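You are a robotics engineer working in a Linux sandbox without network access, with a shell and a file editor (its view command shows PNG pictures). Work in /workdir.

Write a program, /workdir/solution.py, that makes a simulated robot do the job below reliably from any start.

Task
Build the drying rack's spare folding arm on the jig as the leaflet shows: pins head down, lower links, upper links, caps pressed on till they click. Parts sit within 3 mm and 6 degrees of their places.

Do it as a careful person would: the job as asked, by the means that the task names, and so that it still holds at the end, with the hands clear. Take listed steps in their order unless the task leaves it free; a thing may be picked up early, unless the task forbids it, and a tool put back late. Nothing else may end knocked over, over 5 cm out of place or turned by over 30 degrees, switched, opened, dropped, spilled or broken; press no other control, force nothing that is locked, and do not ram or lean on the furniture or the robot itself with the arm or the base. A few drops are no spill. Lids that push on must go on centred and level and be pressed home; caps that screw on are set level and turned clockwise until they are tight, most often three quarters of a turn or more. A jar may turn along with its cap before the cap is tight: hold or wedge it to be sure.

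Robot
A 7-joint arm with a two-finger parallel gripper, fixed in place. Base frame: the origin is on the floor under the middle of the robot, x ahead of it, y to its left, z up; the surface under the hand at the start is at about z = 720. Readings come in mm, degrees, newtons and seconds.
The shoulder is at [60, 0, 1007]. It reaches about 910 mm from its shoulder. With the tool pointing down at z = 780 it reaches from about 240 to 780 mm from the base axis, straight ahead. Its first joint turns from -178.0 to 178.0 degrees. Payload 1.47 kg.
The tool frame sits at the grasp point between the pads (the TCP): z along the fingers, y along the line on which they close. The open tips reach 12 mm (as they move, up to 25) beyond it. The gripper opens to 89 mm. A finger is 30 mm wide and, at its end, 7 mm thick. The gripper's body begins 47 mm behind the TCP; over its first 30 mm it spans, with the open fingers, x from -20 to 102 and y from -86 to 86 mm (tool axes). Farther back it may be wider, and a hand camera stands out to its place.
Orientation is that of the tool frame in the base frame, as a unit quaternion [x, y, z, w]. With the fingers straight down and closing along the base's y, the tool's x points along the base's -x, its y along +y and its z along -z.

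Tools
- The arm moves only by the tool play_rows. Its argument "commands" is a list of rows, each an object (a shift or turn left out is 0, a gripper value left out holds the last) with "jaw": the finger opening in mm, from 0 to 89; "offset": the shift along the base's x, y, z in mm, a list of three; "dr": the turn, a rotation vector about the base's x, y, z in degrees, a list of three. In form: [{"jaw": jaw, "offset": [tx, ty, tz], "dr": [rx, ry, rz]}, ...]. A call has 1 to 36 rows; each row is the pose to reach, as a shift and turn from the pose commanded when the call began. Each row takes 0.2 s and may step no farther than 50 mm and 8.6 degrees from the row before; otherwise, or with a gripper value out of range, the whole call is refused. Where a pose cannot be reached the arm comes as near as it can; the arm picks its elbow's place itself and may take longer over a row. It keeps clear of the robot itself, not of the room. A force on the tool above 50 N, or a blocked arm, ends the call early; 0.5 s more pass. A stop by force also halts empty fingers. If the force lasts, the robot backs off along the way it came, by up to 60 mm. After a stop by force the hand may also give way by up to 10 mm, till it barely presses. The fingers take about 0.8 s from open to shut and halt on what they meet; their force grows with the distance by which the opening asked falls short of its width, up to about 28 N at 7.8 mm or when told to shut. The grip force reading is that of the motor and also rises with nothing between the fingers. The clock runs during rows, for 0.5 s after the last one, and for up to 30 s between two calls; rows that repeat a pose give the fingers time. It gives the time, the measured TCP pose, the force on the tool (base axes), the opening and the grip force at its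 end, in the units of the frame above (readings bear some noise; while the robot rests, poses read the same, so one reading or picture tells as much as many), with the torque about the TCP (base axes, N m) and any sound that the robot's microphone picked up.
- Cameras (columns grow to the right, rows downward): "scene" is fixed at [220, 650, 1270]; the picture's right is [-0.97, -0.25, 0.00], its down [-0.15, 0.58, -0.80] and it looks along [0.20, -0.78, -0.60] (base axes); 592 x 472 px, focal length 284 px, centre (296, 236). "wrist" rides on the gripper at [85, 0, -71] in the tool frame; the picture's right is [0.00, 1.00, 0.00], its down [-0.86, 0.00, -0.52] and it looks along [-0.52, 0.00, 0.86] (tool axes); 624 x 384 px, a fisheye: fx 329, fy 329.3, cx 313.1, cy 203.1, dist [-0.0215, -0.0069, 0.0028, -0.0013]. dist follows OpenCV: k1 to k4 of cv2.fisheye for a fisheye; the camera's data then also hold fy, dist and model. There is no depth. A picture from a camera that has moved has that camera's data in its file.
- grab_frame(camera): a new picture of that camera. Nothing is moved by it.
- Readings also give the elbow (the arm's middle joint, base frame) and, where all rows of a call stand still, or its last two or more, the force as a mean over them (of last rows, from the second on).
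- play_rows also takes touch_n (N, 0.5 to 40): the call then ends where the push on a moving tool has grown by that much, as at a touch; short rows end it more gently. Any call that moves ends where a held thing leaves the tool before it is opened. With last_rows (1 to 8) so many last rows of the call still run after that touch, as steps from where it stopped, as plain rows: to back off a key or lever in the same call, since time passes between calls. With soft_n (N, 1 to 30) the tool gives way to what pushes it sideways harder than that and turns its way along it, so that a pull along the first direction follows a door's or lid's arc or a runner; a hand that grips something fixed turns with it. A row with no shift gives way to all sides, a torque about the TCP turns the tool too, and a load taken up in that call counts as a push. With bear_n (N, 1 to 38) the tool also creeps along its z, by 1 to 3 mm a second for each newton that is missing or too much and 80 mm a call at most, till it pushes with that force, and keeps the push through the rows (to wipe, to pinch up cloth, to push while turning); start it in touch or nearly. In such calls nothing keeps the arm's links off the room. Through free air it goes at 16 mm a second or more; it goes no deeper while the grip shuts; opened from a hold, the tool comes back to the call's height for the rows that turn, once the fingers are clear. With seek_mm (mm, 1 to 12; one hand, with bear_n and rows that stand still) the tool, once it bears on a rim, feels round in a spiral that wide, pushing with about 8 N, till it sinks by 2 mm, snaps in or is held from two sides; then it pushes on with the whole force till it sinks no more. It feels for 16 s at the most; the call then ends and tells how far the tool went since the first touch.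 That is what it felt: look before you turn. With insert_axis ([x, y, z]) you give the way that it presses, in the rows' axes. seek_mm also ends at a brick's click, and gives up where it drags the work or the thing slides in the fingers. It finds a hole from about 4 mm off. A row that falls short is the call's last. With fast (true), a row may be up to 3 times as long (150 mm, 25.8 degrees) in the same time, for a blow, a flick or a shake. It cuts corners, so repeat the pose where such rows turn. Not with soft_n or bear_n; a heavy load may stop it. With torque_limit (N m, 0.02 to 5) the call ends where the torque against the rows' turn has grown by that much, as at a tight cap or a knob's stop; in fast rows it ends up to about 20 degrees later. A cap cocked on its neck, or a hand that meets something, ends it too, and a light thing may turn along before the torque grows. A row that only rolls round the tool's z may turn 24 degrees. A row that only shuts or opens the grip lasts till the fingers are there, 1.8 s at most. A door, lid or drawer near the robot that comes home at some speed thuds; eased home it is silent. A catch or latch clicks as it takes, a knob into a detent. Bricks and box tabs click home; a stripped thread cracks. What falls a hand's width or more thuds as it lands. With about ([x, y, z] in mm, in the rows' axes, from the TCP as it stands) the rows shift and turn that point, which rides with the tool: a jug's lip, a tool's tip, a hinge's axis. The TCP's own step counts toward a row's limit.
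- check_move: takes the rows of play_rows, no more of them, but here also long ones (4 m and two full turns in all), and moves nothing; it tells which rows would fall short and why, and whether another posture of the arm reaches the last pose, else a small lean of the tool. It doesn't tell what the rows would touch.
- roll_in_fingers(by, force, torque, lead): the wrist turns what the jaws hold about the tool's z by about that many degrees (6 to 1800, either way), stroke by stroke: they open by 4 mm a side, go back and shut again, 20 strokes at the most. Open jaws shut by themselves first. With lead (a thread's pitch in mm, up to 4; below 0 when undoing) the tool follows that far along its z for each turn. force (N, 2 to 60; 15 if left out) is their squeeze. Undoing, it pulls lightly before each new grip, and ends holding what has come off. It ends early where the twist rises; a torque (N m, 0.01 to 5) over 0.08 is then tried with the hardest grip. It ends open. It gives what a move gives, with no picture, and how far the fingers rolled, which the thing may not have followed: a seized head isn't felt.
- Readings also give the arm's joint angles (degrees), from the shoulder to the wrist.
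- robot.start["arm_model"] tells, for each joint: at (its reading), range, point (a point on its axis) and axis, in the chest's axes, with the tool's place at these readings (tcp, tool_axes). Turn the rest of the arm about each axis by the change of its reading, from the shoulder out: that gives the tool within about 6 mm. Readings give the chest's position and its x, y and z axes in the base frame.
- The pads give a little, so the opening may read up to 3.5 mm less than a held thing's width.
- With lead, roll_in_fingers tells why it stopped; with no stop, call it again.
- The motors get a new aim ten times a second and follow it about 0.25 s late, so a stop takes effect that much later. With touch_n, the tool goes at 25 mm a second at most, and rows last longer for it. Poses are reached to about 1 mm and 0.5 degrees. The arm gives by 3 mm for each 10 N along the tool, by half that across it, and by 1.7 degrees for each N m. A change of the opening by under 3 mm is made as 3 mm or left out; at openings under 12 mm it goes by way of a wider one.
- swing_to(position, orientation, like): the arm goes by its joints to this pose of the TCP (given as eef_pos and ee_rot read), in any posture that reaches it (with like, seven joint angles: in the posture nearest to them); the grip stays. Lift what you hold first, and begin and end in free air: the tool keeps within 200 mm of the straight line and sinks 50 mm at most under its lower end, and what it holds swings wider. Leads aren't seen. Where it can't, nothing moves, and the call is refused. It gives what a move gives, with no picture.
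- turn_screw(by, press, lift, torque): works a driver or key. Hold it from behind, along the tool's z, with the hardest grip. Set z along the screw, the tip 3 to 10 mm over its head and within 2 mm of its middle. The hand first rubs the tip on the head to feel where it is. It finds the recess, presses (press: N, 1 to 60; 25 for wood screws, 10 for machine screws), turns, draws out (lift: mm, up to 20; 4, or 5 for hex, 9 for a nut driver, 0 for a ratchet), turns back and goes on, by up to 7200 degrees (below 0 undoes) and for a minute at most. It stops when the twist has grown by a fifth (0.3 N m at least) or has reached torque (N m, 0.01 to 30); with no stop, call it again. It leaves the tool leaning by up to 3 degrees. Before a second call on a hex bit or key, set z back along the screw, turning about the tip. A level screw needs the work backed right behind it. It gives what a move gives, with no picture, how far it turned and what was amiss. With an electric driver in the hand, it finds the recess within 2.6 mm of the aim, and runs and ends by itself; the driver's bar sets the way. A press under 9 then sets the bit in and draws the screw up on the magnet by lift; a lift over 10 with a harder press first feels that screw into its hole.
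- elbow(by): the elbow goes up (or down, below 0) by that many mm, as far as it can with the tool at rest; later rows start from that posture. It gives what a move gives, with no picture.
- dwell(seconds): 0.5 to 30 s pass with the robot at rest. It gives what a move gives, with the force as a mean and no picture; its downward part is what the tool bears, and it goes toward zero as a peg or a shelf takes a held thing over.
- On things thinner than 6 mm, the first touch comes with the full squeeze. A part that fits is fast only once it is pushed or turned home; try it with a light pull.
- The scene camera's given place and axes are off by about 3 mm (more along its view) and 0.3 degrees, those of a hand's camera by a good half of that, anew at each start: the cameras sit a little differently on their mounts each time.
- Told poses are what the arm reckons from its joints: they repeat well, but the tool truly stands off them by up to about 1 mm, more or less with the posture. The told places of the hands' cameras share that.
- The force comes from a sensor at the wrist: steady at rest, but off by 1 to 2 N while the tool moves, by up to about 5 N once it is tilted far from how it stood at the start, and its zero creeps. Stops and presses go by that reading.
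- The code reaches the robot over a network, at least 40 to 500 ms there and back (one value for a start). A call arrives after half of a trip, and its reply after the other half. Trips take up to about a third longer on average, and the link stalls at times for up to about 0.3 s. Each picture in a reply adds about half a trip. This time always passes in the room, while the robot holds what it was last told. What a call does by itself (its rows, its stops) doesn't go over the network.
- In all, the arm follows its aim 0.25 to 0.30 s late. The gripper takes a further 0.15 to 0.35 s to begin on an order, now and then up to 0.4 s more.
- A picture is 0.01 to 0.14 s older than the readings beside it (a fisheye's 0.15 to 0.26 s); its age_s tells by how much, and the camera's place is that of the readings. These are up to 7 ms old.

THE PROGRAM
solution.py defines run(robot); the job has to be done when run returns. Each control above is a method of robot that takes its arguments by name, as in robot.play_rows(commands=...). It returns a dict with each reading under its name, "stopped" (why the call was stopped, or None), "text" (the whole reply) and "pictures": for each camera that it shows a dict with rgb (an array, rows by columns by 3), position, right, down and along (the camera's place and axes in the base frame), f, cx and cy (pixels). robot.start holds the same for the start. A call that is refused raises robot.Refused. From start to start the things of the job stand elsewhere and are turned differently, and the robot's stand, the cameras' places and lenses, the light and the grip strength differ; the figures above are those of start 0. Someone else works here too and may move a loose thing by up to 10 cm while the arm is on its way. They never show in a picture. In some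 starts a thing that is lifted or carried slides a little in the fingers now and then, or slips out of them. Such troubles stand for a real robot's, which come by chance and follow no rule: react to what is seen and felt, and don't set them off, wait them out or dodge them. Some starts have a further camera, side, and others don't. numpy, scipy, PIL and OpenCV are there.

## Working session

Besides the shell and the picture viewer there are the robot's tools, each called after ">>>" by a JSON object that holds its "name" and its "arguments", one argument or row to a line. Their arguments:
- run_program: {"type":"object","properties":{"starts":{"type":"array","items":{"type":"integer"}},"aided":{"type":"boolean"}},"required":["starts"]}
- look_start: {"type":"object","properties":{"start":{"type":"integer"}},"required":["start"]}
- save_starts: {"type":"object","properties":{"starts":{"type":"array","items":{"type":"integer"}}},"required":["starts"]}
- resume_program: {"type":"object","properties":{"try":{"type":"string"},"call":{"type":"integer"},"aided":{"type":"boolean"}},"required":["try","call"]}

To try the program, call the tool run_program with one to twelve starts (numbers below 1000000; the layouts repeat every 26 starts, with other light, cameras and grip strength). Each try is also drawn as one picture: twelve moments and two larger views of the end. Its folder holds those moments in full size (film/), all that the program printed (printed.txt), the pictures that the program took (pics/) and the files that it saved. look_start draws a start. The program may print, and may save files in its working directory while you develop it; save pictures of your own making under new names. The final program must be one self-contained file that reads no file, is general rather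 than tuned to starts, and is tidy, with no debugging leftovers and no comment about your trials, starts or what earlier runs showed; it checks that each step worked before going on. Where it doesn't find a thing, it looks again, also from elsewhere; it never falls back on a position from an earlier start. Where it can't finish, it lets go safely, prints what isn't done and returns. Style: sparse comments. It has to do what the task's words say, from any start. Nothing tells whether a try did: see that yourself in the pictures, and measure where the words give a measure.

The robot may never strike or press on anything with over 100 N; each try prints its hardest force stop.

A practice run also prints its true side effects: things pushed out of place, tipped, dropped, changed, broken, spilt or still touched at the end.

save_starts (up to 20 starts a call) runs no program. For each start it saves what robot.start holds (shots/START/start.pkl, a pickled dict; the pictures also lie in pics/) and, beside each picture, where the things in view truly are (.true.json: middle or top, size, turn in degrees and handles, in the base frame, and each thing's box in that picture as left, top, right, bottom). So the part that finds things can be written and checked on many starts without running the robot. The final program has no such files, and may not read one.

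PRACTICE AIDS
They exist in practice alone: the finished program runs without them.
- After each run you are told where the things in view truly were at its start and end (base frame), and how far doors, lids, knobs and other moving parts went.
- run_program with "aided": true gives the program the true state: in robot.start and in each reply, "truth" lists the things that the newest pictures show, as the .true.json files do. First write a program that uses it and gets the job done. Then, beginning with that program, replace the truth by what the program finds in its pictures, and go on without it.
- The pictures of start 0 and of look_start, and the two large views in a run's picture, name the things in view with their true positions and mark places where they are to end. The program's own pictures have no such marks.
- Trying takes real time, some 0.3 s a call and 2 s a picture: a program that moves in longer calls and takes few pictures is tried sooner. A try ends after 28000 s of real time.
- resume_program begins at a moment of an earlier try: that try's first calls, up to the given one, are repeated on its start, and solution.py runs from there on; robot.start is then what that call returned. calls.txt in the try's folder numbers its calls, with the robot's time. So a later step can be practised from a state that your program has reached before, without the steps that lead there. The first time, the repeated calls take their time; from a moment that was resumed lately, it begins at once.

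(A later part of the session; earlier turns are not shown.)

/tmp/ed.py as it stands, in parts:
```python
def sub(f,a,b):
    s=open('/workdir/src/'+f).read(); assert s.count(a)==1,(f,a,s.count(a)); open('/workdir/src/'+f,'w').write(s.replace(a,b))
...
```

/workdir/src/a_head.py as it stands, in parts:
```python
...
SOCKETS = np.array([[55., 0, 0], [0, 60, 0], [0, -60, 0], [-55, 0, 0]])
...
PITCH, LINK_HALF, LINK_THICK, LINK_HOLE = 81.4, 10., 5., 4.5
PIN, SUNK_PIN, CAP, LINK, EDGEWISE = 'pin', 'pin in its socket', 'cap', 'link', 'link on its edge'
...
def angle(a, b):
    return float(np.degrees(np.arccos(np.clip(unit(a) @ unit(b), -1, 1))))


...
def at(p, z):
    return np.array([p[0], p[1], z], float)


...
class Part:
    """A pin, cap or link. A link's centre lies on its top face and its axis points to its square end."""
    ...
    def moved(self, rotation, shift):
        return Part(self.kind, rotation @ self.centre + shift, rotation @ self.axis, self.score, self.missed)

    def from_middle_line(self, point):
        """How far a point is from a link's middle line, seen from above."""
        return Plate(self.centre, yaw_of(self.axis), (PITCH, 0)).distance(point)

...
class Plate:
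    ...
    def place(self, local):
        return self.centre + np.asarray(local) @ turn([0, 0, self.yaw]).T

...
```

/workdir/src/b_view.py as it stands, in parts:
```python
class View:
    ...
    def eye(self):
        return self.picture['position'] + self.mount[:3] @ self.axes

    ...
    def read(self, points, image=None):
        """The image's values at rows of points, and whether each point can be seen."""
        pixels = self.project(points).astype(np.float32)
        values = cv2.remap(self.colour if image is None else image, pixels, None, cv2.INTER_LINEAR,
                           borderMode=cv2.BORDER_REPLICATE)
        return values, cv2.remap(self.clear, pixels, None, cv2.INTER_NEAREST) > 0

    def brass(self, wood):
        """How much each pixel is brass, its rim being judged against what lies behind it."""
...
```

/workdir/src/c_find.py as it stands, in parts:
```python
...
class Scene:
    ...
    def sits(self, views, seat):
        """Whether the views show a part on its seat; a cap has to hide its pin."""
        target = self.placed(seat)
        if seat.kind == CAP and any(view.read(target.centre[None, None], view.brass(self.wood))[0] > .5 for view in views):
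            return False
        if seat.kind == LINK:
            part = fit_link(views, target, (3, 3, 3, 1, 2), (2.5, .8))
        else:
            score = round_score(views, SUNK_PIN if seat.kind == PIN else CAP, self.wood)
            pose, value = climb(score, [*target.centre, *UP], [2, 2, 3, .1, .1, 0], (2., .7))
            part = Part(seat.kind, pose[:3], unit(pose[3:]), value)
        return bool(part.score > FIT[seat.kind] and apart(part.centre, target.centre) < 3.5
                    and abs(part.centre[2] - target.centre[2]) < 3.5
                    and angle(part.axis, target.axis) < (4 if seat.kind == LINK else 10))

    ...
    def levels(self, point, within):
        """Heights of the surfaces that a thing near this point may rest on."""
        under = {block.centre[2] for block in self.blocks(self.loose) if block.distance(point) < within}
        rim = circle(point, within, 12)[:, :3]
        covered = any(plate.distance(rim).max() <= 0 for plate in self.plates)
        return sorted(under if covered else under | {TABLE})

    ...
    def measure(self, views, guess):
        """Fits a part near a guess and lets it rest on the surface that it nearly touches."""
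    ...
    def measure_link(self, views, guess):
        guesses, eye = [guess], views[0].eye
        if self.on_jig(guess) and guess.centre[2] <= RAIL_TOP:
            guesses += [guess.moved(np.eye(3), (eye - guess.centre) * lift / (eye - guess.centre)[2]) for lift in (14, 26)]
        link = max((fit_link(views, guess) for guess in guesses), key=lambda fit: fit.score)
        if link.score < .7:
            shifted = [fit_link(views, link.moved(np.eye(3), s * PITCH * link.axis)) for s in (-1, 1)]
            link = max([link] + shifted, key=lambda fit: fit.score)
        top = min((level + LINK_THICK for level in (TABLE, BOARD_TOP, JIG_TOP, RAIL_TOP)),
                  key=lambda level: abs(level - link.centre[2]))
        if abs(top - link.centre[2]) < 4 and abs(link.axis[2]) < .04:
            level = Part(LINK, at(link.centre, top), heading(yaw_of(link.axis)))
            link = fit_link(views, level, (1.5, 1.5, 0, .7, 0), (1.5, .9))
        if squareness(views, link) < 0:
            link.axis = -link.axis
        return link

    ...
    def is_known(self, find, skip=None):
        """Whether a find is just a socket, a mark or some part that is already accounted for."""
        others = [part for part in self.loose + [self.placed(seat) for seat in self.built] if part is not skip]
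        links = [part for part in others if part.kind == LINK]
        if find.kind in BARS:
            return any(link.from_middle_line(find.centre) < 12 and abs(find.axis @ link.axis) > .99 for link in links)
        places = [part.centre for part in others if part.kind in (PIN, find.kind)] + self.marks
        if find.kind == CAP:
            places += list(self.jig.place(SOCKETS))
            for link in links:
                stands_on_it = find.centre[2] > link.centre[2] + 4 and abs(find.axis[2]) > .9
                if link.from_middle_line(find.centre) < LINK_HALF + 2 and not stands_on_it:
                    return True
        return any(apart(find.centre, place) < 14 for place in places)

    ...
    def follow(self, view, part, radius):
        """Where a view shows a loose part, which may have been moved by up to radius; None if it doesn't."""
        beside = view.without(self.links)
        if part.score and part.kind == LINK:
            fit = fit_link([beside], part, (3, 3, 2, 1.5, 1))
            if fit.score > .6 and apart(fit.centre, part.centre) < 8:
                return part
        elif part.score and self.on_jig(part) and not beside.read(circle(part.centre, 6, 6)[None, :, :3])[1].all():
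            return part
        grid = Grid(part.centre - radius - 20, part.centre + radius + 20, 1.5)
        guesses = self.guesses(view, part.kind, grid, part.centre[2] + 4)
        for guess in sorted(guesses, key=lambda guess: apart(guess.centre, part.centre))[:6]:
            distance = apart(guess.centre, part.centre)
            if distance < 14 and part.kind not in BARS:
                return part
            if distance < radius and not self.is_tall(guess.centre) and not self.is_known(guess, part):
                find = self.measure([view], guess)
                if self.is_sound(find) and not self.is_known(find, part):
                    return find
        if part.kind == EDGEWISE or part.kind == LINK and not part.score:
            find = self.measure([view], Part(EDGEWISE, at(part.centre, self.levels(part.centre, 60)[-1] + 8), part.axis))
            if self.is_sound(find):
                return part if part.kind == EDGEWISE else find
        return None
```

```bash
cd /workdir && cat src/d_arm.py src/e_plan.py
```

```text
def finger_points(opening):
    """The outside of the fingers in the tool frame."""
    xs = np.linspace(-PAD_HALF, PAD_HALF, 9)
    return np.concatenate([box_points(xs[::1 if back < 10 else 2], [side * (opening / 2 + out)], [PAD_REACH - back])
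                           for side, (out, back) in product((-1, 1), FINGER)])


# The gripper's body, the camera and the wrist in the tool frame.
BODY = np.concatenate([box_points([-20, 20, 60, 102], [-86, -43, 0, 43, 86], [-47]),
                       box_points([112], [-30, 0, 30], [-61, -110])]
                      + [54 * heading(np.arange(0., 360, 30)) - back * UP for back in (78, 150, 230)])


class Arm:
    def __init__(self, robot):
        self.robot, start = robot, robot.start
        model, origin, chest = start['arm_model'], start['chest position'], np.array(start['chest axes'], float)
        self.zero, self.limits = np.array(model['at']), np.array(model['range']).T
        self.pivots, self.axes = origin + np.array(model['point']) @ chest, unit(model['axis']) @ chest
        self.tool = origin + np.array(model['tcp']) @ chest, (np.array(model['tool_axes']) @ chest).T
        self.jaw, self.held_width, self.clicks = 89., None, 0
        self.note(start)
        self.tare = self.force

    def note(self, reply, aim=None):
        """Takes in a reply; returns whether the call ran to its end."""
        self.position = np.array(reply['eef_pos'], float)
        self.rotation = Rotation.from_quat(reply['ee_rot']).as_matrix()
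        self.joints, self.width = np.array(reply['joint angles'], float), reply['grip_width']
        self.aim = aim if aim and not reply['stopped'] else (self.position, self.rotation)
        self.force, heard = np.array(reply['ft_force'], float), str(reply.get('heard'))
        self.clicks += heard.count('snap') + heard.count('click') - heard.count('pop')
        if self.held_width and self.width < self.held_width / 3:
            self.held_width = None
            raise Dropped
        return not reply['stopped']

    @property
    def yaw(self):
        return yaw_of(self.rotation[:, 1]) + 90

    def forward(self, joints):
        """The tool's position and rotation, and the joints' pivots and axes."""
        rotation, shift, pivots, axes = np.eye(3), np.zeros(3), [], []
        for pivot, axis, step in zip(self.pivots, self.axes, turn(self.axes * (joints - self.zero)[:, None])):
            pivots.append(rotation @ pivot + shift)
            axes.append(rotation @ axis)
            rotation, shift = rotation @ step, shift + rotation @ (pivot - step @ pivot)
        return rotation @ self.tool[0] + shift, rotation @ self.tool[1], np.array(pivots), np.array(axes)

    def posture(self, position, rotation):
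        """Joint angles for a pose, with the elbow up and room to all limits; None if there are none."""
        bearing = yaw_of(position - self.pivots[0])
        sideways = rotation[:, 2] @ heading(bearing + 90)
        twist = 40 * np.sign(sideways) * (abs(sideways) > .5)
        joints, free = np.array([bearing - 1.5 * twist, 10, twist, 120, 0, 60, 0]), [0, 1, 3, 4, 5, 6]
        joints[6] = wrap(bearing - yaw_of(rotation[:, 1]) - 90)
        for _ in range(50):
            reached, turned, pivots, axes = self.forward(joints)
            error = np.r_[(position - reached) / 300, Rotation.from_matrix(rotation @ turned.T).as_rotvec()]
            if abs(error).max() < 3e-4:
                joints[6] = wrap(joints[6])
                inside = (joints > self.limits[0] + 8).all() and (joints < self.limits[1] - 8).all()
                return joints if inside and joints[3] > 32 else None
            slopes = np.vstack([np.cross(axes, reached - pivots).T / 300, axes.T])[:, free]
            step = np.linalg.solve(slopes.T @ slopes + 1e-3 * np.eye(6), slopes.T @ error)
            joints[free] += np.degrees(step * min(1, .3 / abs(step).max()))
        return None

    def swing(self, position, rotation, posture, splits=3):
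        try:
            reply = self.robot.swing_to(position=position.tolist(), like=posture.tolist(),
                                        orientation=Rotation.from_matrix(rotation).as_quat().tolist())
        except self.robot.Refused as refusal:
            if not splits:
                raise Blocked('the arm finds no way') from refusal
            half = (self.joints + posture) / 2
            self.swing(*self.forward(half)[:2], half, splits - 1)
            self.swing(position, rotation, posture, splits - 1)
            return
        if not self.note(reply, (position, rotation)):
            self.rise(self.position[2] + 40)
            raise Blocked('the arm met something on its way')

    def move(self, position, rotation=None, step=25., rest=1, **guard):
        """Goes straight to a pose; returns False if something stopped it."""
        rotation = self.aim[1] if rotation is None else rotation
        shift, spin = position - self.aim[0], Rotation.from_matrix(rotation @ self.aim[1].T).as_rotvec(degrees=True)
        count = int(min(max(np.linalg.norm(shift) / step, np.linalg.norm(spin) / 6), 33)) + 1
        rows = [{'jaw': self.jaw, 'offset': (shift * k / count).tolist(), 'dr': (spin * k / count).tolist()}
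                for k in range(1, count + 1)]
        reply = self.robot.play_rows(commands=rows + rows[-1:] * rest, **guard)
        if not self.note(reply, (position, rotation)) and guard and apart(shift, (0, 0)) < 1:
            self.aim = at(position, self.position[2]), rotation
        return not reply['stopped']

    def lower(self, height, slow_from, force=4.):
        """Goes straight down to a height or to a touch, gently for the last part; returns how far it fell short."""
        place, self.tare = self.aim[0], self.force
        if self.aim[0][2] < slow_from + 1 or self.move(at(place, slow_from), step=5., rest=0, touch_n=6.):
            self.move(at(place, height), step=1.2, touch_n=force)
        return self.position[2] - height

    def rise(self, height):
        self.move(at(self.aim[0], self.aim[0][2] + 20), step=7., rest=0)
        self.aim = at(self.aim[0], self.position[2]), self.aim[1]
        if self.aim[0][2] < height:
            self.move(at(self.aim[0], height))

    def grip(self, jaw, rows=3):
        self.jaw, self.held_width = float(jaw), self.held_width if jaw == 0 else None
        self.note(self.robot.play_rows(commands=[{'jaw': self.jaw}] * rows), self.aim)

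    def seek(self):
        """Feels round for the seat that the held part has just missed."""
        self.note(self.robot.play_rows(commands=[{'jaw': self.jaw}] * 3, bear_n=8., seek_mm=5.))
        self.aim = self.position - GIVE * (self.force[2] - self.tare[2]) * UP, self.rotation

    def push(self, force):
        """Presses down step by step until a click or that force, making up for the arm's give to the side."""
        place, rotation, clicks = self.position, self.rotation, self.clicks
        for _ in range(16):
            load = self.force - self.tare
            if self.clicks > clicks or load[2] > force:
                break
            correction = place - self.position + .15 * load
            self.move(self.aim[0] + at(correction, -3), rotation @ self.rotation.T @ self.aim[1], step=2.)
        self.move(self.position - .5 * UP, self.rotation, step=5.)

    def look(self, mount, jaw=None):
        self.grip(self.jaw if jaw is None else jaw, 2)
        picture = self.robot.grab_frame(camera='wrist')['pictures']['wrist']
        return View(picture, self.position, self.rotation, self.width, mount)


@dataclass
class Pinch:
    """A family of grips on a spot of a part. Shifts are the spot's place along the pads; the first are the best."""
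    cost: float
    spot: np.ndarray
    tips: float
    yaws: np.ndarray
    shifts: tuple
    openings: tuple
    ready: bool = False
    endwise: bool = False
    tilt: float = 0.


@dataclass
class Grasp:
    cost: float
    pinch: Pinch
    yaw: float
    position: np.ndarray
    rotation: np.ndarray
    opening: float
    ready: bool


def pinches(part, floor, pinned_end):
    """Ways to take a part: ready to be built in, fit to be turned over, or just good enough to move it.
    Tilted pads reach into a gap with their corners."""
    centre, axis, bottom = part.centre, part.axis, part.hull()[:, 2].min()
    along, anyhow, low = yaw_of(axis), np.arange(0., 360, 10), floor + 1.2
    loosely = along + np.add.outer([0, 180], [0, -10, 10]).ravel()
    widely = along + np.add.outer([0, 180], [0, -10, 10, -22, 22, -34, 34, -45, 45]).ravel()
    corner = dict(shifts=(-12, -8, -16), tilt=45.)
    if part.kind in BARS:
        offsets = (0, 30), (3, 27), (3, 33), (15, -30), (25, 50), (25, 12), (30, -12), (30, -50), (30, 68), (35, -68)
        depths = (6, 4.2) if part.kind == LINK else (12, 7)
        for (cost, offset), back, depth in product(offsets, (0, 1), depths):
            spot = centre + pinned_end * offset * axis
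            yaw = yaw_of(pinned_end * np.sign(offset) * axis) + 180 * back
            yield Pinch(cost + 8 * back + 2 * (depths[0] - depth), spot, max(spot[2] - depth, TABLE + .8),
                        np.array([yaw]), (0,), (36, 28), 20 < abs(offset) < 40)
    elif part.kind == PIN and part.tilt < 25:
        for cost, height in ((0, 10), (6, 15), (12, 19.5)):
            yield Pinch(cost, centre, bottom + height, anyhow, (0, -5, 5, -9, 9), (26, 18), part.tilt < 8)
    elif part.kind == CAP and abs(axis[2]) > .8:
        if axis[2] < 0:
            yield Pinch(0, centre, bottom + 2.5, anyhow, (-10,), (34, 28))
        for cost, height in ((0, 3), (8, 6.5), (25, 10.3)):
            yield Pinch(cost + 30 * (axis[2] < 0), centre, bottom + height, anyhow, (0, -5, 5, -9, 9), (34, 28),
                        height < 7 and part.tilt < 8)
        yield Pinch(50, centre, bottom + 1.5, anyhow, openings=(34, 28), **corner)
        yield Pinch(60, centre, bottom + 6, anyhow, (-12, -8, -16), (28, 23), tilt=25.)
    elif part.kind == PIN:
        head, shank = centre - 10 * axis, centre + 3 * axis
        yield Pinch(0, shank, max(shank[2] - 6, low), along + np.array([0, -6, 6]), (-6.5,), (28, 22))
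        for cost, depth in ((25, 7.3), (32, 3.5)):
            yield Pinch(cost, head, max(head[2] - depth, low), loosely, (0, -6, 6, -11, 11), (28, 23))
            yield Pinch(cost + 2, shank, max(shank[2] - depth, low), loosely, (0, -6, 6, -12, 12), (26, 22))
        yield Pinch(38, head, max(head[2] - 8, low), widely, openings=(36, 28, 23), **corner)
        yield Pinch(40, shank, max(shank[2] - 8, low), widely, openings=(36, 28, 22), **corner)
        yield Pinch(46, centre, max(centre[2] - 8, low), widely + 90, openings=(42, 35), endwise=True, **corner)
    else:
        yield Pinch(0, centre, max(centre[2] - 7.5, low), along + np.array([0, -6, 6]), (-11,), (34, 28))
        for cost, depth in ((25, 7.5), (32, 3)):
            yield Pinch(cost, centre, max(centre[2] - depth, low), loosely, (0, -6, 6, -11, 11), (34, 28))
        for cost, height in ((28, -5), (36, 1), (48, 4)):
            yield Pinch(cost, centre, centre[2] + height, loosely + 90, (0, -6, 6), (28, 22), endwise=True)
        for cost, depth in ((38, 8), (44, 4.5)):
            tips = max(centre[2] - depth, low)
            yield Pinch(cost, centre, tips, widely, openings=(36, 28), **corner)
            yield Pinch(cost, centre, tips, widely + 90, openings=(34, 24), endwise=True, **corner)


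def reach_lean(arm, point):
    """The least lean, outwards or inwards, with which the hand gets to a point."""
    bearing = yaw_of(point - arm.pivots[0])
    for lean in sorted(range(-24, 25, 2), key=abs):
        if all(arm.posture(at(point, z) + out * heading(bearing), hand(bearing, lean)) is not None
               for z, out in product((point[2] + PAD_REACH, HOVER), (-15, 4))):
            return turn(-lean * heading(bearing + 90))
    return np.eye(3)


def plan_grasp(scene, arm, part, pinned_end, handy_yaw):
    """The best grip for which the hand has room, or None."""
    floor = max([level for level in scene.levels(part.centre, 1) if level < part.centre[2]], default=TABLE)
    lean, hull, options = reach_lean(arm, part.centre), part.hull(), []
    square = scene.lies_flat(part) and not scene.on_jig(part) if part.kind == LINK else np.allclose(lean, np.eye(3))
    for pinch in pinches(part, floor, pinned_end):
        rotations = np.array([hand(yaw, pinch.tilt) if pinch.tilt else lean @ hand(yaw) for yaw in pinch.yaws])
        askew = abs(wrap(2 * (pinch.yaws - pinch.yaws[0]))) / 2 * (len(pinch.yaws) < 36)
        for shift, opening in product(pinch.shifts, pinch.openings):
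            between = box_points([-PAD_HALF, 0, PAD_HALF], [0], [PAD_REACH])
            fingers = np.vstack([finger_points(opening), between]) @ rotations.transpose(0, 2, 1)
            positions = at(pinch.spot, pinch.tips + 3) - rotations @ [shift, 0, PAD_REACH - 3]
            positions[:, 2] = pinch.tips - fingers[..., 2].min(1)
            points = positions[:, None] + np.concatenate([fingers, BODY @ rotations.transpose(0, 2, 1)], 1)
            x, y, z = np.moveaxis((hull - positions[:, None]) @ rotations, 2, 0)
            spare = opening / 2 - (abs(y) * (abs(x) < PAD_HALF + 1.5) * (z < PAD_REACH + 1)).max(1)
            rooms = np.minimum(scene.clearance(points, [part]), 2 * spare)
            costs = (pinch.cost + .5 * abs(shift - pinch.shifts[0]) + .4 * (pinch.openings[0] - opening) + .5 * askew
                     + np.maximum(0, 7 - rooms) ** 2 + .02 * abs(wrap(pinch.yaws - handy_yaw)))
            for n in np.flatnonzero(rooms > 1):
                repeats = sum(abs(wrap(2 * (pinch.yaws[n] - old.yaw))) < 50 and abs(pinch.tips - old.pinch.tips) < 2.5
                              and apart(positions[n], old.position) < 8 for old in part.missed if old)
                options.append(Grasp(costs[n] + 30 * repeats, pinch, pinch.yaws[n], positions[n], rotations[n], opening,
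                                     pinch.ready and square))
    for grasp in sorted(options, key=lambda grasp: grasp.cost)[:200]:
        if all(arm.posture(at(grasp.position, z), grasp.rotation) is not None for z in (grasp.position[2], HOVER)):
            return grasp
    return None


def plan_drag(scene, arm, part):
    """A pose with the shut fingertips on top of a part and a shift that draws it into the open, or None."""
    hull, steps = part.hull(), np.linspace(0, 1, 7)[:, None, None]
    top = at(hull[hull[:, 2] > hull[:, 2].max() - 1].mean(0), hull[:, 2].max() + PAD_REACH)
    walls = [block for block in scene.blocks([part]) if block.centre[2] > hull[:, 2].min() + 3]
    shifts = np.multiply.outer([20, 35, 70, 110], heading(np.arange(0., 360, 15))).reshape(-1, 3)
    gaps = np.min([wall.distance(part.centre + steps * shifts) for wall in walls], 0)
    ledges = np.array([len(scene.levels(part.centre + shift, 12)) for shift in shifts])
    gains = np.minimum(gaps[-1], 30) - .08 * np.linalg.norm(shifts, axis=1) - 8 * ledges
    ways = [n for n in np.argsort(-gains) if gaps[:, n].min() > min(gaps[0, n], 10) - 1.5]
    grips = list(product(np.arange(-90, 90, 15), box_points([0, -6, 6, -12, 12, -16, 16], [0, -4, 4, -8, 8], [0])))
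    poses = [(top - hand(yaw) @ offset, hand(yaw)) for yaw, offset in grips]
    points = np.array([position + np.vstack([finger_points(0), BODY]) @ rotation.T for position, rotation in poses])
    off_centre = np.array([np.linalg.norm(offset / [PAD_HALF, 7, 1]) for _, offset in grips])
    for shift in shifts[ways[:12]]:
        rooms = scene.clearance(points + steps[..., None] * shift, [part]).min(0)
        best = np.argmax(np.where(rooms > 1, np.minimum(rooms, 5) - 4 * off_centre ** 2, -99))
        position, rotation = poses[best]
        if rooms[best] > 1 and all(arm.posture(p, rotation) is not None
                                   for p in (position, position + shift, at(position, HOVER))):
            return position, rotation, shift
    return None


def in_hand(arm, part, pinch):
    """The part in the tool frame, once the pads have centred and aligned it."""
    held = part.moved(arm.rotation.T, -arm.rotation.T @ arm.position)
    spot, offset = arm.rotation.T @ (pinch.spot - arm.position), (part.centre - pinch.spot) @ part.axis
    held.axis = unit(held.axis * ([0, 1, 0] if pinch.endwise else [1, 0, 1]))
    held.centre = spot * [1, 0, 1] + offset * held.axis
    return held


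def righting_tilt(held):
    """The hand's tilt for setting a part down so that it falls upright, or else on its side."""
    if abs(held.axis[1]) > .5:
        return 0.
    upright = np.degrees(np.arctan2(held.axis[0], -held.axis[2]))
    if held.kind in BARS:
        return float(np.clip(wrap(2 * upright - 180) / 2, -25, 25))
    tilts = np.arange(-30., 81)
    downs = np.array([-hand(0, tilt)[2] for tilt in tilts]).T
    lowest = (held.hull() @ downs).max(0)
    tilts = tilts[((BODY @ downs).max(0) < lowest - 1.5) & ((finger_points(0) @ downs).max(0) < lowest + 2)]
    for goal in upright + LYING[held.kind][0] * np.array([0, -1, 1]):
        misses = abs(wrap(tilts - goal))
        if (misses < 36).any():
            return float(tilts[misses.argmin()])
    return 0.
```

```bash
cd /workdir && cat src/f_job.py; cat build.sh ed.py
```

```text
def seats():
    """The steps in order: name, the part as it must end up on the jig, its pinned end and how far it slides on."""
    for n, socket in enumerate(SOCKETS, 1):
        yield f'pin {n}', Part(PIN, socket + (13 - SOCKET_DEPTH) * UP, UP), 1, SOCKET_DEPTH
    for layer, name, pairs in ((1, 'lower', ((1, 0), (2, 3))), (2, 'upper', ((1, 3), (2, 0)))):
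        for n, (middle, end) in enumerate(pairs, 1):
            towards = unit(SOCKETS[end] - SOCKETS[middle])
            pinned_end = int(np.sign(towards[1]))
            link = Part(LINK, SOCKETS[middle] + layer * LINK_THICK * UP, pinned_end * towards)
            yield f'{name} link {n}', link, pinned_end, 25 - layer * LINK_THICK
    for n, socket in enumerate(SOCKETS, 1):
        yield f'cap {n}', Part(CAP, socket + 18 * UP, UP), 1, 9.


class Job:
    def __init__(self, robot):
        self.arm, self.mount, self.scene, self.held = Arm(robot), np.zeros(6), None, None
        self.steps, self.silent, self.surveys, self.disturbed = list(seats()), [], 0, False

    @property
    def todo(self):
        return [step for step in self.steps if not self.scene or step[1] not in self.scene.built]

    # Moving about

    def hand_points(self, opening):
        return np.concatenate([finger_points(opening), BODY] + ([self.held.hull(-UP)] if self.held else []))

    def room(self, poses):
        points = self.hand_points(max(self.arm.width, self.arm.jaw))
        points = np.array([position + points @ rotation.T for position, rotation in poses])
        return np.minimum(self.scene.clearance(points), points[..., 2].min(1) - TABLE)

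    def can_hover(self, position, rotation):
        return self.arm.posture(position, rotation) is not None and self.room([(position, rotation)])[0] > 10

    def swing(self, position, rotation):
        """Goes to a pose through free air, by a detour if need be."""
        arm, ends = self.arm, [self.arm.aim, (position, rotation)]
        for up, back in ((0, 0), (50, 0), (50, 80), (130, 60), (130, 160)):
            stops = [(p + up * UP - back * unit(at(p, 0)) * (apart(p, (0, 0)) > 520), r) for p, r in ends if up]
            legs = [(*pose, arm.posture(*pose)) for pose in stops + ends[1:]]
            if any(leg[2] is None for leg in legs):
                continue
            postures = [arm.joints] + [leg[2] for leg in legs]
            room = self.room([arm.forward(q)[:2] for a, b in zip(postures, postures[1:])
                              for q in np.linspace(a, b, int(abs(b - a).max() / 4) + 4)])
            if room.min() >= min(10, room[0] - 1, room[-1] - 1):
                for leg in legs:
                    arm.swing(*leg)
                return
        raise Blocked('there is no free way for the arm')

    def look(self, jaw=None):
        view = self.arm.look(self.mount, jaw)
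        if self.held:
            self.check_hold(view)
            view.hide(self.held.moved(view.rotation, view.tcp).hull())
        return view

    def look_from(self, point, rotation, jaw=None):
        self.swing(point, rotation)
        return self.look(jaw)

    def side_view(self, point, yaw):
        """A hover pose that looks at a point from the side opposite to yaw, or as near to that as there is room."""
        lean = reach_lean(self.arm, point)
        for height, offset in product((HOVER, HOVER + 50, HOVER + 110), (150, 120, 90, 60, 30, 0)):
            for side in sorted((yaw + offset, yaw - offset), key=lambda side: abs(wrap(side - yaw_of(point)))):
                if self.can_hover(at(point, height), lean @ hand(side)):
                    return at(point, height), lean @ hand(side)
        raise Blocked('there is no room to look at a part')

    # Finding things

    def overview(self):
        """Pictures of the whole table, from other places each time."""
        if self.surveys >= 9:
            raise Trouble('a part or the jig is nowhere to be seen')
        far, near = ([(-400, -135, 135, 400), (350, 0, -350)], [(-520, -260, 0, 260, 520), (480, 170, -170, -480)],
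                     [(-460, -200, 70, 330), (420, 90, -90, -420)])[self.surveys % 3]
        poses = ([(at((563 - max(abs(y) - 400, 0) / 2, y), 946), hand(y / 25, 31)) for y in far]
                 + [(at((428, y), 966), hand(y / 25, 10)) for y in near])
        self.surveys += 1
        arm, views = self.arm, []
        arm.grip(0)
        if self.scene and arm.position[2] < 940:
            self.swing(at((428, np.clip(arm.position[1], -400, 400)), 966), hand(0))
        for pose in poses:
            arm.swing(*pose, arm.posture(*pose))
            views.append(self.look())
        return views

    def jig_views(self, jig):
        above = at(jig.centre, 850)
        rotations = [hand(yaw) for yaw in (90, 0, -90, -160) if self.can_hover(above, hand(yaw))]
        if not rotations:
            raise Blocked('there is no room over the jig')
        return [self.look_from(above, rotation, None if self.held else 89) for rotation in rotations]

    def first_survey(self):
        jig = None
        while jig is None:
            views = self.overview()
            jig = find_jig(views)
        self.scene = scene = Scene(wood_colour(views), jig)
        scene.tall = tall_things(views, scene.wood, scene.grid, scene.plates)
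        above = self.jig_views(jig)
        for _ in range(2):
            scene.jig = calibrate(views + above, scene.jig)
        scene.update(views)

    def survey(self):
        scene, views = self.scene, self.overview()
        jig = scene.sight_jig(nearest_views(views, scene.jig.centre, 3)) or find_jig(views)
        if jig and scene.has_moved(jig):
            scene.jig = jig
            scene.jig = scene.sight_jig(self.jig_views(jig)) or jig
        scene.update(views)
        self.disturbed = any(scene.on_jig(part) for part in scene.loose) or any(map(scene.missing, GRIP_WIDTH))

    def review(self):
        """Looks the jig over after a mishap."""
        scene, views = self.scene, self.jig_views(self.scene.jig)
        jig = scene.sight_jig(views)
        if jig and scene.has_moved(jig):
            scene.jig = jig
        scene.review(views, [step[1] for step in self.steps if step[1].kind == PIN])
        self.disturbed = False

    def choose(self, kind, pinned_end):
        """The next part to go for: one that is astray, else the easiest of a kind; None if none is known."""
        scene = self.scene
        strays = [part for part in scene.loose
                  if (scene.on_jig(part) or part.kind == EDGEWISE) and len(part.missed) < 3]
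        parts = strays or [part for part in scene.loose if part.kind == kind and len(part.missed) < 5]

        def effort(part):
            grasp = plan_grasp(scene, self.arm, part, pinned_end, 0.)
            return 40 * len(part.missed) + (grasp.cost if grasp else 100) + .03 * apart(part.centre, self.arm.position)
        return min(parts, key=effort, default=None)

    def inspect(self, part, pinned_end):
        """Measures a part from two sides, the last look being from right above the grasp; returns that grasp."""
        scene, arm, views, yaw = self.scene, self.arm, [], yaw_of(part.centre)
        for _ in range(8):
            grasp = plan_grasp(scene, arm, part, pinned_end, yaw)
            yaw = grasp.yaw if grasp else arm.yaw
            above = grasp and apart(grasp.position, arm.position) < 15 and abs(wrap(grasp.yaw - arm.yaw)) < 12
            if len(views) > 3 or len(views) > 1 and (above or not grasp):
                return grasp
            if grasp and views:
                pose = at(grasp.position, HOVER), grasp.rotation
            else:
                pose = self.side_view(part.centre, yaw)
            views.append(self.look_from(*pose, jaw=60))
            found = scene.follow(views[-1], part, 135)
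            if found is None:
                break
            if apart(found.centre, part.centre) > 8:
                views = views[-1:] if apart(found.centre, part.centre) < 25 else []
            if len(views) > 1:
                found = scene.measure(views[-3:], found)
                if not scene.is_sound(found) or scene.is_known(found, part):
                    scene.marks.append(found.centre)
                    break
                for board in scene.boards:
                    if board.distance(part.centre) < 40:
                        refit(board, views, BOARD_OUTLINE)
            part.kind, part.centre, part.axis, part.score = found.kind, found.centre, found.axis, found.score
        scene.loose.remove(part)
        return None

    # Taking and setting down

    def take(self, part, grasp):
        arm, height = self.arm, grasp.position[2]
        arm.jaw = float(grasp.opening)
        if apart(grasp.position, arm.position) > 30 or abs(wrap(grasp.yaw - arm.yaw)) > 20:
            self.swing(at(grasp.position, HOVER), grasp.rotation)
        arm.move(at(grasp.position, HOVER - 10), grasp.rotation, rest=3)
        short = arm.lower(height, part.hull()[:, 2].max() + PAD_REACH + 4)
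        if short < 2.5:
            arm.grip(0)
            if arm.width > 2.5:
                self.held, arm.held_width = in_hand(arm, part, grasp.pinch), arm.width
                self.scene.loose.remove(part)
            else:
                arm.grip(grasp.opening)
        if not self.held:
            part.missed.append(grasp)
        arm.rise(HOVER)

    def drag(self, part):
        """Draws a pin or cap that can't be gripped into the open, with the shut fingertips resting on it."""
        arm, plan = self.arm, plan_drag(self.scene, self.arm, part)
        part.missed.append(None)
        if plan:
            position, rotation, shift = plan
            arm.grip(0)
            self.swing(at(position, HOVER), rotation)
            if 0 < arm.lower(position[2] - 4, position[2] + 10, 3.) < 6:
                arm.move(arm.position - 3 * UP, step=2.)
                arm.move(arm.aim[0] + shift, step=4., touch_n=12.)
                part.centre = part.centre + at(arm.position - position, 0)
            arm.rise(HOVER)

    def free_spot(self, tilt):
        """A pose for setting the held part down on the open table in front of the jig."""
        scene, held = self.scene, self.held
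        wish = scene.jig.centre - [170, 0, 0]
        spots = sorted(box_points(np.arange(330, 461, 26), np.arange(-330, 331, 30), [TABLE]),
                       key=lambda spot: abs(spot[0] - wish[0]) + .3 * abs(spot[1] - wish[1]))
        for margin, spot in product((45, 20), spots):
            if scene.clearance(np.vstack([spot, circle(spot, 15, 8)[:, :3]])) < margin:
                continue
            for yaw in sorted((90, -90, 120, -120), key=lambda yaw: abs(yaw) + .1 * abs(wrap(yaw - self.arm.yaw))):
                rotation = hand(yaw, tilt) @ turn([25 * (held.kind == EDGEWISE), 0, 0])
                position = spot - rotation @ held.centre
                position[2] = TABLE - (held.hull(-UP) @ rotation[2]).min()
                points = position + self.hand_points(40) @ rotation.T
                if scene.clearance(points) > 12 and self.arm.posture(position, rotation) is not None \
                        and self.can_hover(at(position, HOVER), rotation):
                    return position, rotation
        raise Trouble('there is no room to set a part down')

    def set_aside(self):
        """Sets the held part down in the open, turned so that it falls upright, or flat if it is a link."""
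        arm = self.arm
        position, rotation = self.free_spot(righting_tilt(self.held))
        self.swing(at(position, HOVER), rotation)
        arm.lower(position[2] - 5, position[2] + 12, 3.)
        self.scene.loose.append(self.release(18))

    def release(self, gap):
        """Lets go and rises; returns the part as it was left."""
        part, self.held = self.held.moved(self.arm.rotation, self.arm.position), None
        self.arm.grip(self.arm.width + gap, 5)
        self.arm.rise(HOVER)
        return part

    def fetch(self, kind, pinned_end):
        """One go at taking a part, or what is in its way; returns whether it is held ready to be built in."""
        part = self.choose(kind, pinned_end)
        if part is None:
            self.survey()
            return False
        try:
            grasp = self.inspect(part, pinned_end)
            if part not in self.scene.loose:
                return False
            if part.kind not in BARS and (grasp is None or sum(map(bool, part.missed[-2:])) == 2):
                self.drag(part)
            elif grasp is None:
                part.missed.append(None)
            else:
                self.disturbed = part.kind in BARS and self.scene.on_jig(part)
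                self.take(part, grasp)
        except Blocked:
            part.missed.append(None)
            raise
        return self.held and part.kind == kind and grasp.ready and abs(self.arm.width - GRIP_WIDTH[kind]) < 2

    # Building in

    def pose_for(self, seat):
        """The tool's pose with the held part on its seat."""
        target, held = self.scene.placed(seat), self.held
        if held.kind == LINK:
            yaws = [yaw_of(target.axis * np.sign(held.axis[0]))]
            tilt = np.degrees(np.arctan(held.axis[2] / held.axis[0]))
        else:
            yaws, tilt = (0, -45, 45, -90, 90), np.degrees(np.arctan2(held.axis[0], -held.axis[2]))
        for rotation in (hand(yaw, tilt) for yaw in yaws):
            position = target.centre - rotation @ held.centre
            if self.can_hover(at(position, HOVER), rotation):
                return position, rotation
        raise Blocked('there is no room over the jig')

    def check_hold(self, view):
        """Allows for a link having slid in the fingers."""
        known = self.held.moved(view.rotation, view.tcp)
        if known.kind == LINK:
            link = fit_link([view], known, (4, 4, 3, 1, 4), (3, .6))
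            if link.score > .6 and (np.linalg.norm(link.centre - known.centre) > 2.5 or angle(link.axis, known.axis) > 4):
                held = link.moved(view.rotation.T, -view.rotation.T @ view.tcp)
                self.held.centre, self.held.axis = held.centre * [1, 0, 1], unit(held.axis * [1, 0, 1])

    def line_up(self, seat):
        """Hovers with the held part over its seat, checking grip and jig; returns the height at which it is home."""
        scene = self.scene
        position, rotation = self.pose_for(seat)
        jig = scene.sight_jig([self.look_from(at(position, HOVER), rotation)])
        if jig is None or scene.has_moved(jig):
            jig = scene.sight_jig(self.jig_views(jig or scene.jig))
            if jig is None:
                self.survey()
            scene.jig = jig or scene.jig
            position, rotation = self.pose_for(seat)
            self.look_from(at(position, HOVER), rotation)
        position, rotation = self.pose_for(seat)
        self.arm.move(at(position, HOVER - 5), rotation, rest=2)
        return position[2]

    def install(self, seat, depth):
        """Lowers the held part onto its seat, feeling for it if need be; returns whether it went on."""
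        arm, clicks = self.arm, self.arm.clicks
        for _ in range(2):
            home = self.line_up(seat)
            if arm.lower(home - 3, home + depth + 5, 3.5) > 2 + ENGAGED[seat.kind]:
                arm.seek()
            if arm.position[2] < home + ENGAGED[seat.kind] or arm.clicks > clicks:
                if seat.kind == CAP and arm.clicks == clicks:
                    arm.push(HELD_FORCE)
                return True
            arm.rise(HOVER)
        self.disturbed = True
        return False

    def press_home(self, cap):
        """Presses on a cap with the shut fingertips; returns whether it clicked."""
        arm, clicks, top = self.arm, self.arm.clicks, cap.centre[2] + 7 + PAD_REACH
        self.swing(at(cap.centre, HOVER), hand(0))
        arm.grip(0)
        arm.lower(top - 4, top + 10)
        arm.push(FULL_FORCE)
        arm.rise(HOVER)
        return arm.clicks > clicks

    def verify(self, seat):
        """Looks whether a part sits on its seat."""
        scene, views = self.scene, [self.look(60)]
        if seat.kind != LINK or not scene.sits(views, seat):
            with suppress(Blocked):
                views.append(self.look_from(*self.side_view(scene.placed(seat).centre, self.arm.yaw)))
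        return scene.sits(views, seat)

    def attempt(self, name, seat, pinned_end, depth):
        """One go at a step; returns whether the step is done."""
        arm, clicks = self.arm, self.arm.clicks
        try:
            if self.held:
                self.set_aside()
            if self.disturbed:
                self.review()
                return False
            if not self.fetch(seat.kind, pinned_end) or not self.install(seat, depth):
                return False
            part = self.release(10)
        except Blocked:
            return False
        except Dropped:
            part, self.held = self.held.moved(arm.rotation, arm.position), None
            part.centre[2] = BOARD_TOP + 7
            arm.rise(HOVER)
        target = self.scene.placed(seat)
        if part.kind == seat.kind and apart(part.centre, target.centre) < 15:
            if seat.kind == CAP and arm.clicks > clicks:
                return True
            if self.verify(seat):
                if seat.kind == CAP and not self.press_home(target):
                    self.silent.append(name)
                return True
        part.score = 0.
        self.scene.loose.append(part)
        self.disturbed |= self.scene.on_jig(part, 20)
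        return False

    def build(self):
        self.first_survey()
        tries = 0
        while self.todo:
            step, tries = self.todo[0], tries + 1
            if tries > 130:
                raise Trouble('too many tries have failed')
            if self.attempt(*step):
                self.scene.built.append(step[1])

    def withdraw(self):
        """Puts down whatever is held and takes the hand away."""
        arm = self.arm
        with suppress(Trouble, Dropped):
            if self.held:
                self.set_aside()
        if arm.held_width:
            arm.held_width = None
            arm.lower(TABLE + PAD_REACH, HOVER)
            self.release(18)
        arm.rise(900)


def run(robot):
    job = Job(robot)
    try:
        job.build()
    except Trouble as trouble:
        print(f'Not done: {", ".join(step[0] for step in job.todo)} ({trouble}).')
    if job.silent:
        print(f'Pressed on, but no click was heard: {", ".join(job.silent)}.')
    job.withdraw()
#!/bin/bash
cd /workdir/src
cat a_head.py b_view.py c_find.py d_arm.py e_plan.py f_job.py > ../solution.py
[ "$1" = dev ] || [ "$1" = drop ] && cat z_dev.py >> ../solution.py
[ "$1" = drop ] && cat z_drop.py >> ../solution.py
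python3 -m py_compile ../solution.py && wc -l ../solution.py
def sub(f,a,b):
    s=open('/workdir/src/'+f).read(); assert s.count(a)==1,(f,a,s.count(a)); open('/workdir/src/'+f,'w').write(s.replace(a,b))
def between(f,a,b,new):
    s=open('/workdir/src/'+f).read(); i=s.index(a); j=s.index(b,i) if b else len(s); open('/workdir/src/'+f,'w').write(s[:i]+new+s[j:])
```

```bash
cd /workdir && python3 - <<'E'
from ed import *
sub('c_find.py','''            places += list(self.jig.place(SOCKETS))
            for link in links:
                stands_on_it = find.centre[2] > link.centre[2] + 4 and abs(find.axis[2]) > .9
                if link.from_middle_line(find.centre) < LINK_HALF + 2 and not stands_on_it:
                    return True
''','''            places += list(self.jig.place(SOCKETS))
            for link in links:
                places += [link.centre + hole * PITCH * link.axis for hole in (-1, 0, 1)]
                if link.from_middle_line(find.centre) < LINK_HALF + 2 and find.centre[2] < link.centre[2] + 5:
                    return True
''')
sub('c_find.py','''        if seat.kind == CAP and any(view.read(target.centre[None, None], view.brass(self.wood))[0] > .5 for view in views):
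            return False
''','''        brass = max(view.read(target.centre[None, None], view.brass(self.wood))[0] for view in views)
        if seat.kind == CAP and brass > .5:
            return False
''')
sub('c_find.py','''            guesses += [guess.moved(np.eye(3), (eye - guess.centre) * lift / (eye - guess.centre)[2]) for lift in (14, 26)]
''','''            sight = eye - guess.centre
            guesses += [guess.moved(np.eye(3), sight * lift / sight[2]) for lift in (14, 26)]
''')
sub('c_find.py','''            find = self.measure([view], Part(EDGEWISE, at(part.centre, self.levels(part.centre, 60)[-1] + 8), part.axis))
''','''            ridge = at(part.centre, self.levels(part.centre, 60)[-1] + 8)
            find = self.measure([view], Part(EDGEWISE, ridge, part.axis))
''')
sub('f_job.py','''            if link.score > .6 and (np.linalg.norm(link.centre - known.centre) > 2.5 or angle(link.axis, known.axis) > 4):
''','''            slid = np.linalg.norm(link.centre - known.centre) > 2.5 or angle(link.axis, known.axis) > 4
            if link.score > .6 and slid:
''')
E
./build.sh dev; awk 'length>120{print FILENAME": "FNR": "length}' src/[a-f]_*.py; cat src/z_dev.py; cp -r src /tmp/src_031
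```

```text
1604 ../solution.py


# ---- development logging
import pickle, time, traceback, functools
np.set_printoptions(precision=1, suppress=True, linewidth=200)
LOG, REC, T0 = [], [], time.time()
NAMES = {'pivot pin': PIN, 'pin cap': CAP, 'flat link': LINK}
STATE = {'truth': None, 'calls': 0, 'pic': 0}
def log(*a, loud=False):
    line = '%d ' % STATE['calls'] + ' '.join(x if isinstance(x, str) else '%.2f' % x if isinstance(x, float) else str(x) for x in a)
    LOG.append(line)
    if loud: print(line)
def show(p):
    if p is None: return 'None'
    s = '%s %s t%.0f y%.0f s%.2f' % (p.kind, p.centre, p.tilt, yaw_of(p.axis), p.score)
    T = [t for t in STATE['truth'] or [] if NAMES.get(t['name']) == p.kind]
    if T:
        t = min(T, key=lambda t: apart(t['centre'], p.centre)); s += ' (err %s T%s)' % (p.centre - t['centre'] - (2.5 * UP if p.kind == LINK else 0), t.get('tilt'))
    return s
def spy(cls, name, after):
    f = getattr(cls, name)
    @functools.wraps(f)
    def g(*a, **k):
        r = f(*a, **k); after(r, *a, **k); return r
    setattr(cls, name, g)
_note = Arm.note
def note(self, reply, aim=None):
    STATE['reply'] = reply; STATE['peak'] = max(STATE.get('peak', 0.), float(reply['ft_force'][2]))
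    if reply['stopped'] and not any(w in reply['stopped'] for w in ('as much as was asked', 'it sank')): log('STOP', reply['stopped'][:100], np.array(reply['eef_pos']), loud='left the tool' not in reply['stopped'])
    if reply.get('heard') not in (None, 'snap'): log('HEARD', reply['heard'], loud=reply['heard'] != 'thud')
    try: return _note(self, reply, aim)
    except Dropped:
        log('DROPPED at', np.array(reply['eef_pos'])); raise
Arm.note = note
def looked(v, arm, *a, **k):
    v.call = STATE['calls']
    REC.append(dict(call=v.call, pic=v.picture, p=v.tcp, R=v.rotation, width=arm.width, truth=STATE['truth'], mount=v.mount.copy(), held=None if not STATE['job'].held else (STATE['job'].held.kind, STATE['job'].held.centre.copy(), STATE['job'].held.axis.copy())))
spy(Arm, 'look', looked)
spy(Arm, 'lower', lambda r, arm, h, *a: log('  lower', h, 'short', float(r), 'F', np.array(STATE['reply']['ft_force'])))
spy(Arm, 'seek', lambda r, arm: log('  seek', arm.position, arm.force, STATE['reply'].get('the tool went since the first touch'), STATE['reply'].get('heard'), str(STATE['reply']['stopped'])[:45]))
spy(Arm, 'push', lambda r, arm, f: log('  push', arm.position, 'clicks', arm.clicks, 'peak', STATE.pop('peak', 0.)))
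spy(Arm, 'swing', lambda r, arm, p, R, q, *a: abs(arm.joints - q).max() > 12 and log('  posture', q, arm.joints))
def surveyed(r, job):
    log('survey', job.surveys, 'jig', job.scene.jig.centre, job.scene.jig.yaw, 'mount', job.mount, [b.centre[:2] for b in job.scene.boards])
    for p in job.scene.loose: log('   ', show(p))
spy(Job, 'survey', surveyed)
spy(Job, 'first_survey', surveyed)
def reviewed(r, job):
    log('review pins', [int(s[1] in job.scene.built) for s in job.steps[:4]], 'missing', [job.scene.missing(k) for k in (PIN, LINK, CAP)])
    for p in job.scene.loose:
        if job.scene.on_jig(p, 60): log('   ', show(p))
spy(Job, 'review', reviewed)
_append = Job.look
def look(job, jaw=None):
    v = _append(job, jaw)
    if job.scene: REC[-1]['built'] = [n for n, s in enumerate(job.steps) if s[1] in job.scene.built]
    return v
Job.look = look
def sighted(j, scene, views):
    log('  jig', 'None' if j is None else '%s %.1f' % ((j.centre - scene.jig.centre)[:2], j.yaw - scene.jig.yaw), len(views), loud=j is None or scene.has_moved(j))
spy(Scene, 'sight_jig', sighted)
_check = Job.check_hold
def check(job, view):
    before = job.held.moved(view.rotation, view.tcp); _check(job, view); after = job.held.moved(view.rotation, view.tcp)
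    T = [t for t in STATE['truth'] or [] if NAMES.get(t['name']) == before.kind and t['centre'][2] > 780]
    if T:
        e = [view.rotation.T @ (np.array(T[0]['centre']) + 2.5 * UP * (p.kind == LINK) - p.centre) for p in (before, after)]
        log('  held', before.kind, 'true-prior', e[0], 'after', e[1], 'tilt', T[0]['tilt'], loud=abs(e[1]).max() > 2.5 or T[0]['tilt'] > 8)
    if np.linalg.norm(before.centre - after.centre) > 0: log('  SLID', view.rotation.T @ (after.centre - before.centre), angle(before.axis, after.axis))
Job.check_hold = check
spy(Job, 'press_home', lambda r, job, cap: log('  press_home', r, loud=not r))
spy(Job, 'inspect', lambda g, job, part, e: log('inspect', show(part), 'GONE' if part not in job.scene.loose else 'NOGRASP' if g is None else 'cost %.0f/%.0f yaw %.0f z %.1f open %d %s' % (g.cost, g.pinch.cost, g.yaw, g.position[2], g.opening, 'ready' * bool(g.ready) + 'tilted' * bool(g.pinch.tilt))))
spy(Job, 'take', lambda r, job, part, g: log('  take', part.kind, job.arm.width, job.held and job.held.centre))
spy(Job, 'drag', lambda r, job, part: log('  DRAG', show(part)))
_blocked = Blocked.__init__
Blocked.__init__ = lambda self, *a: (log('BLOCKED', *a, loud=True), _blocked(self, *a))[1]
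spy(Job, 'free_spot', lambda r, job, tilt: log('  aside', job.held.kind, 'tilt', tilt, r[0]))
spy(Job, 'install', lambda r, job, seat, d: log('  install', seat.kind, r))
spy(Job, 'verify', lambda r, job, seat, *a: log('  verify', seat.kind, r))
def run(robot, _run=run):
    _init = Job.__init__
    class Proxy:
        start, Refused = robot.start, robot.Refused
        def __getattr__(self, name):
            def call(**k):
                try: r = getattr(robot, name)(**k)
                except robot.Refused as e: log('REFUSED', name, str(e)[:40], STATE['job'].arm.joints, np.array(k.get('like', 0))); raise
                STATE['calls'] += 1
                if 'truth' in r and name == 'grab_frame': STATE['truth'] = r['truth']
                return r
            return call
    def init(self, robot): STATE['job'] = self; _init(self, robot)
    Job.__init__ = init
    try: _run(Proxy())
    except Exception: print(traceback.format_exc()[-500:])
    job = STATE['job']
    print('calls', STATE['calls'], 'robot s', STATE['reply']['time_s'], 'real s %.0f' % (time.time() - T0), {w: sum(w in l for l in LOG) for w in ('aside', 'survey', 'review', 'GONE', 'NOGRASP', 'DRAG', 'LETGO', 'DROPPED', 'install link False')})
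    open('log.txt', 'w').write('\n'.join(LOG) + '\n')
    for r in REC: r['png'] = cv2.imencode('.png', r['pic']['rgb'])[1]; r['pic'] = {k: v for k, v in r['pic'].items() if k != 'rgb'}
    pickle.dump(dict(rec=REC, wood=job.scene and job.scene.wood, jig=job.scene and (job.scene.jig.centre, job.scene.jig.yaw)), open('rec.pkl', 'wb'))
```

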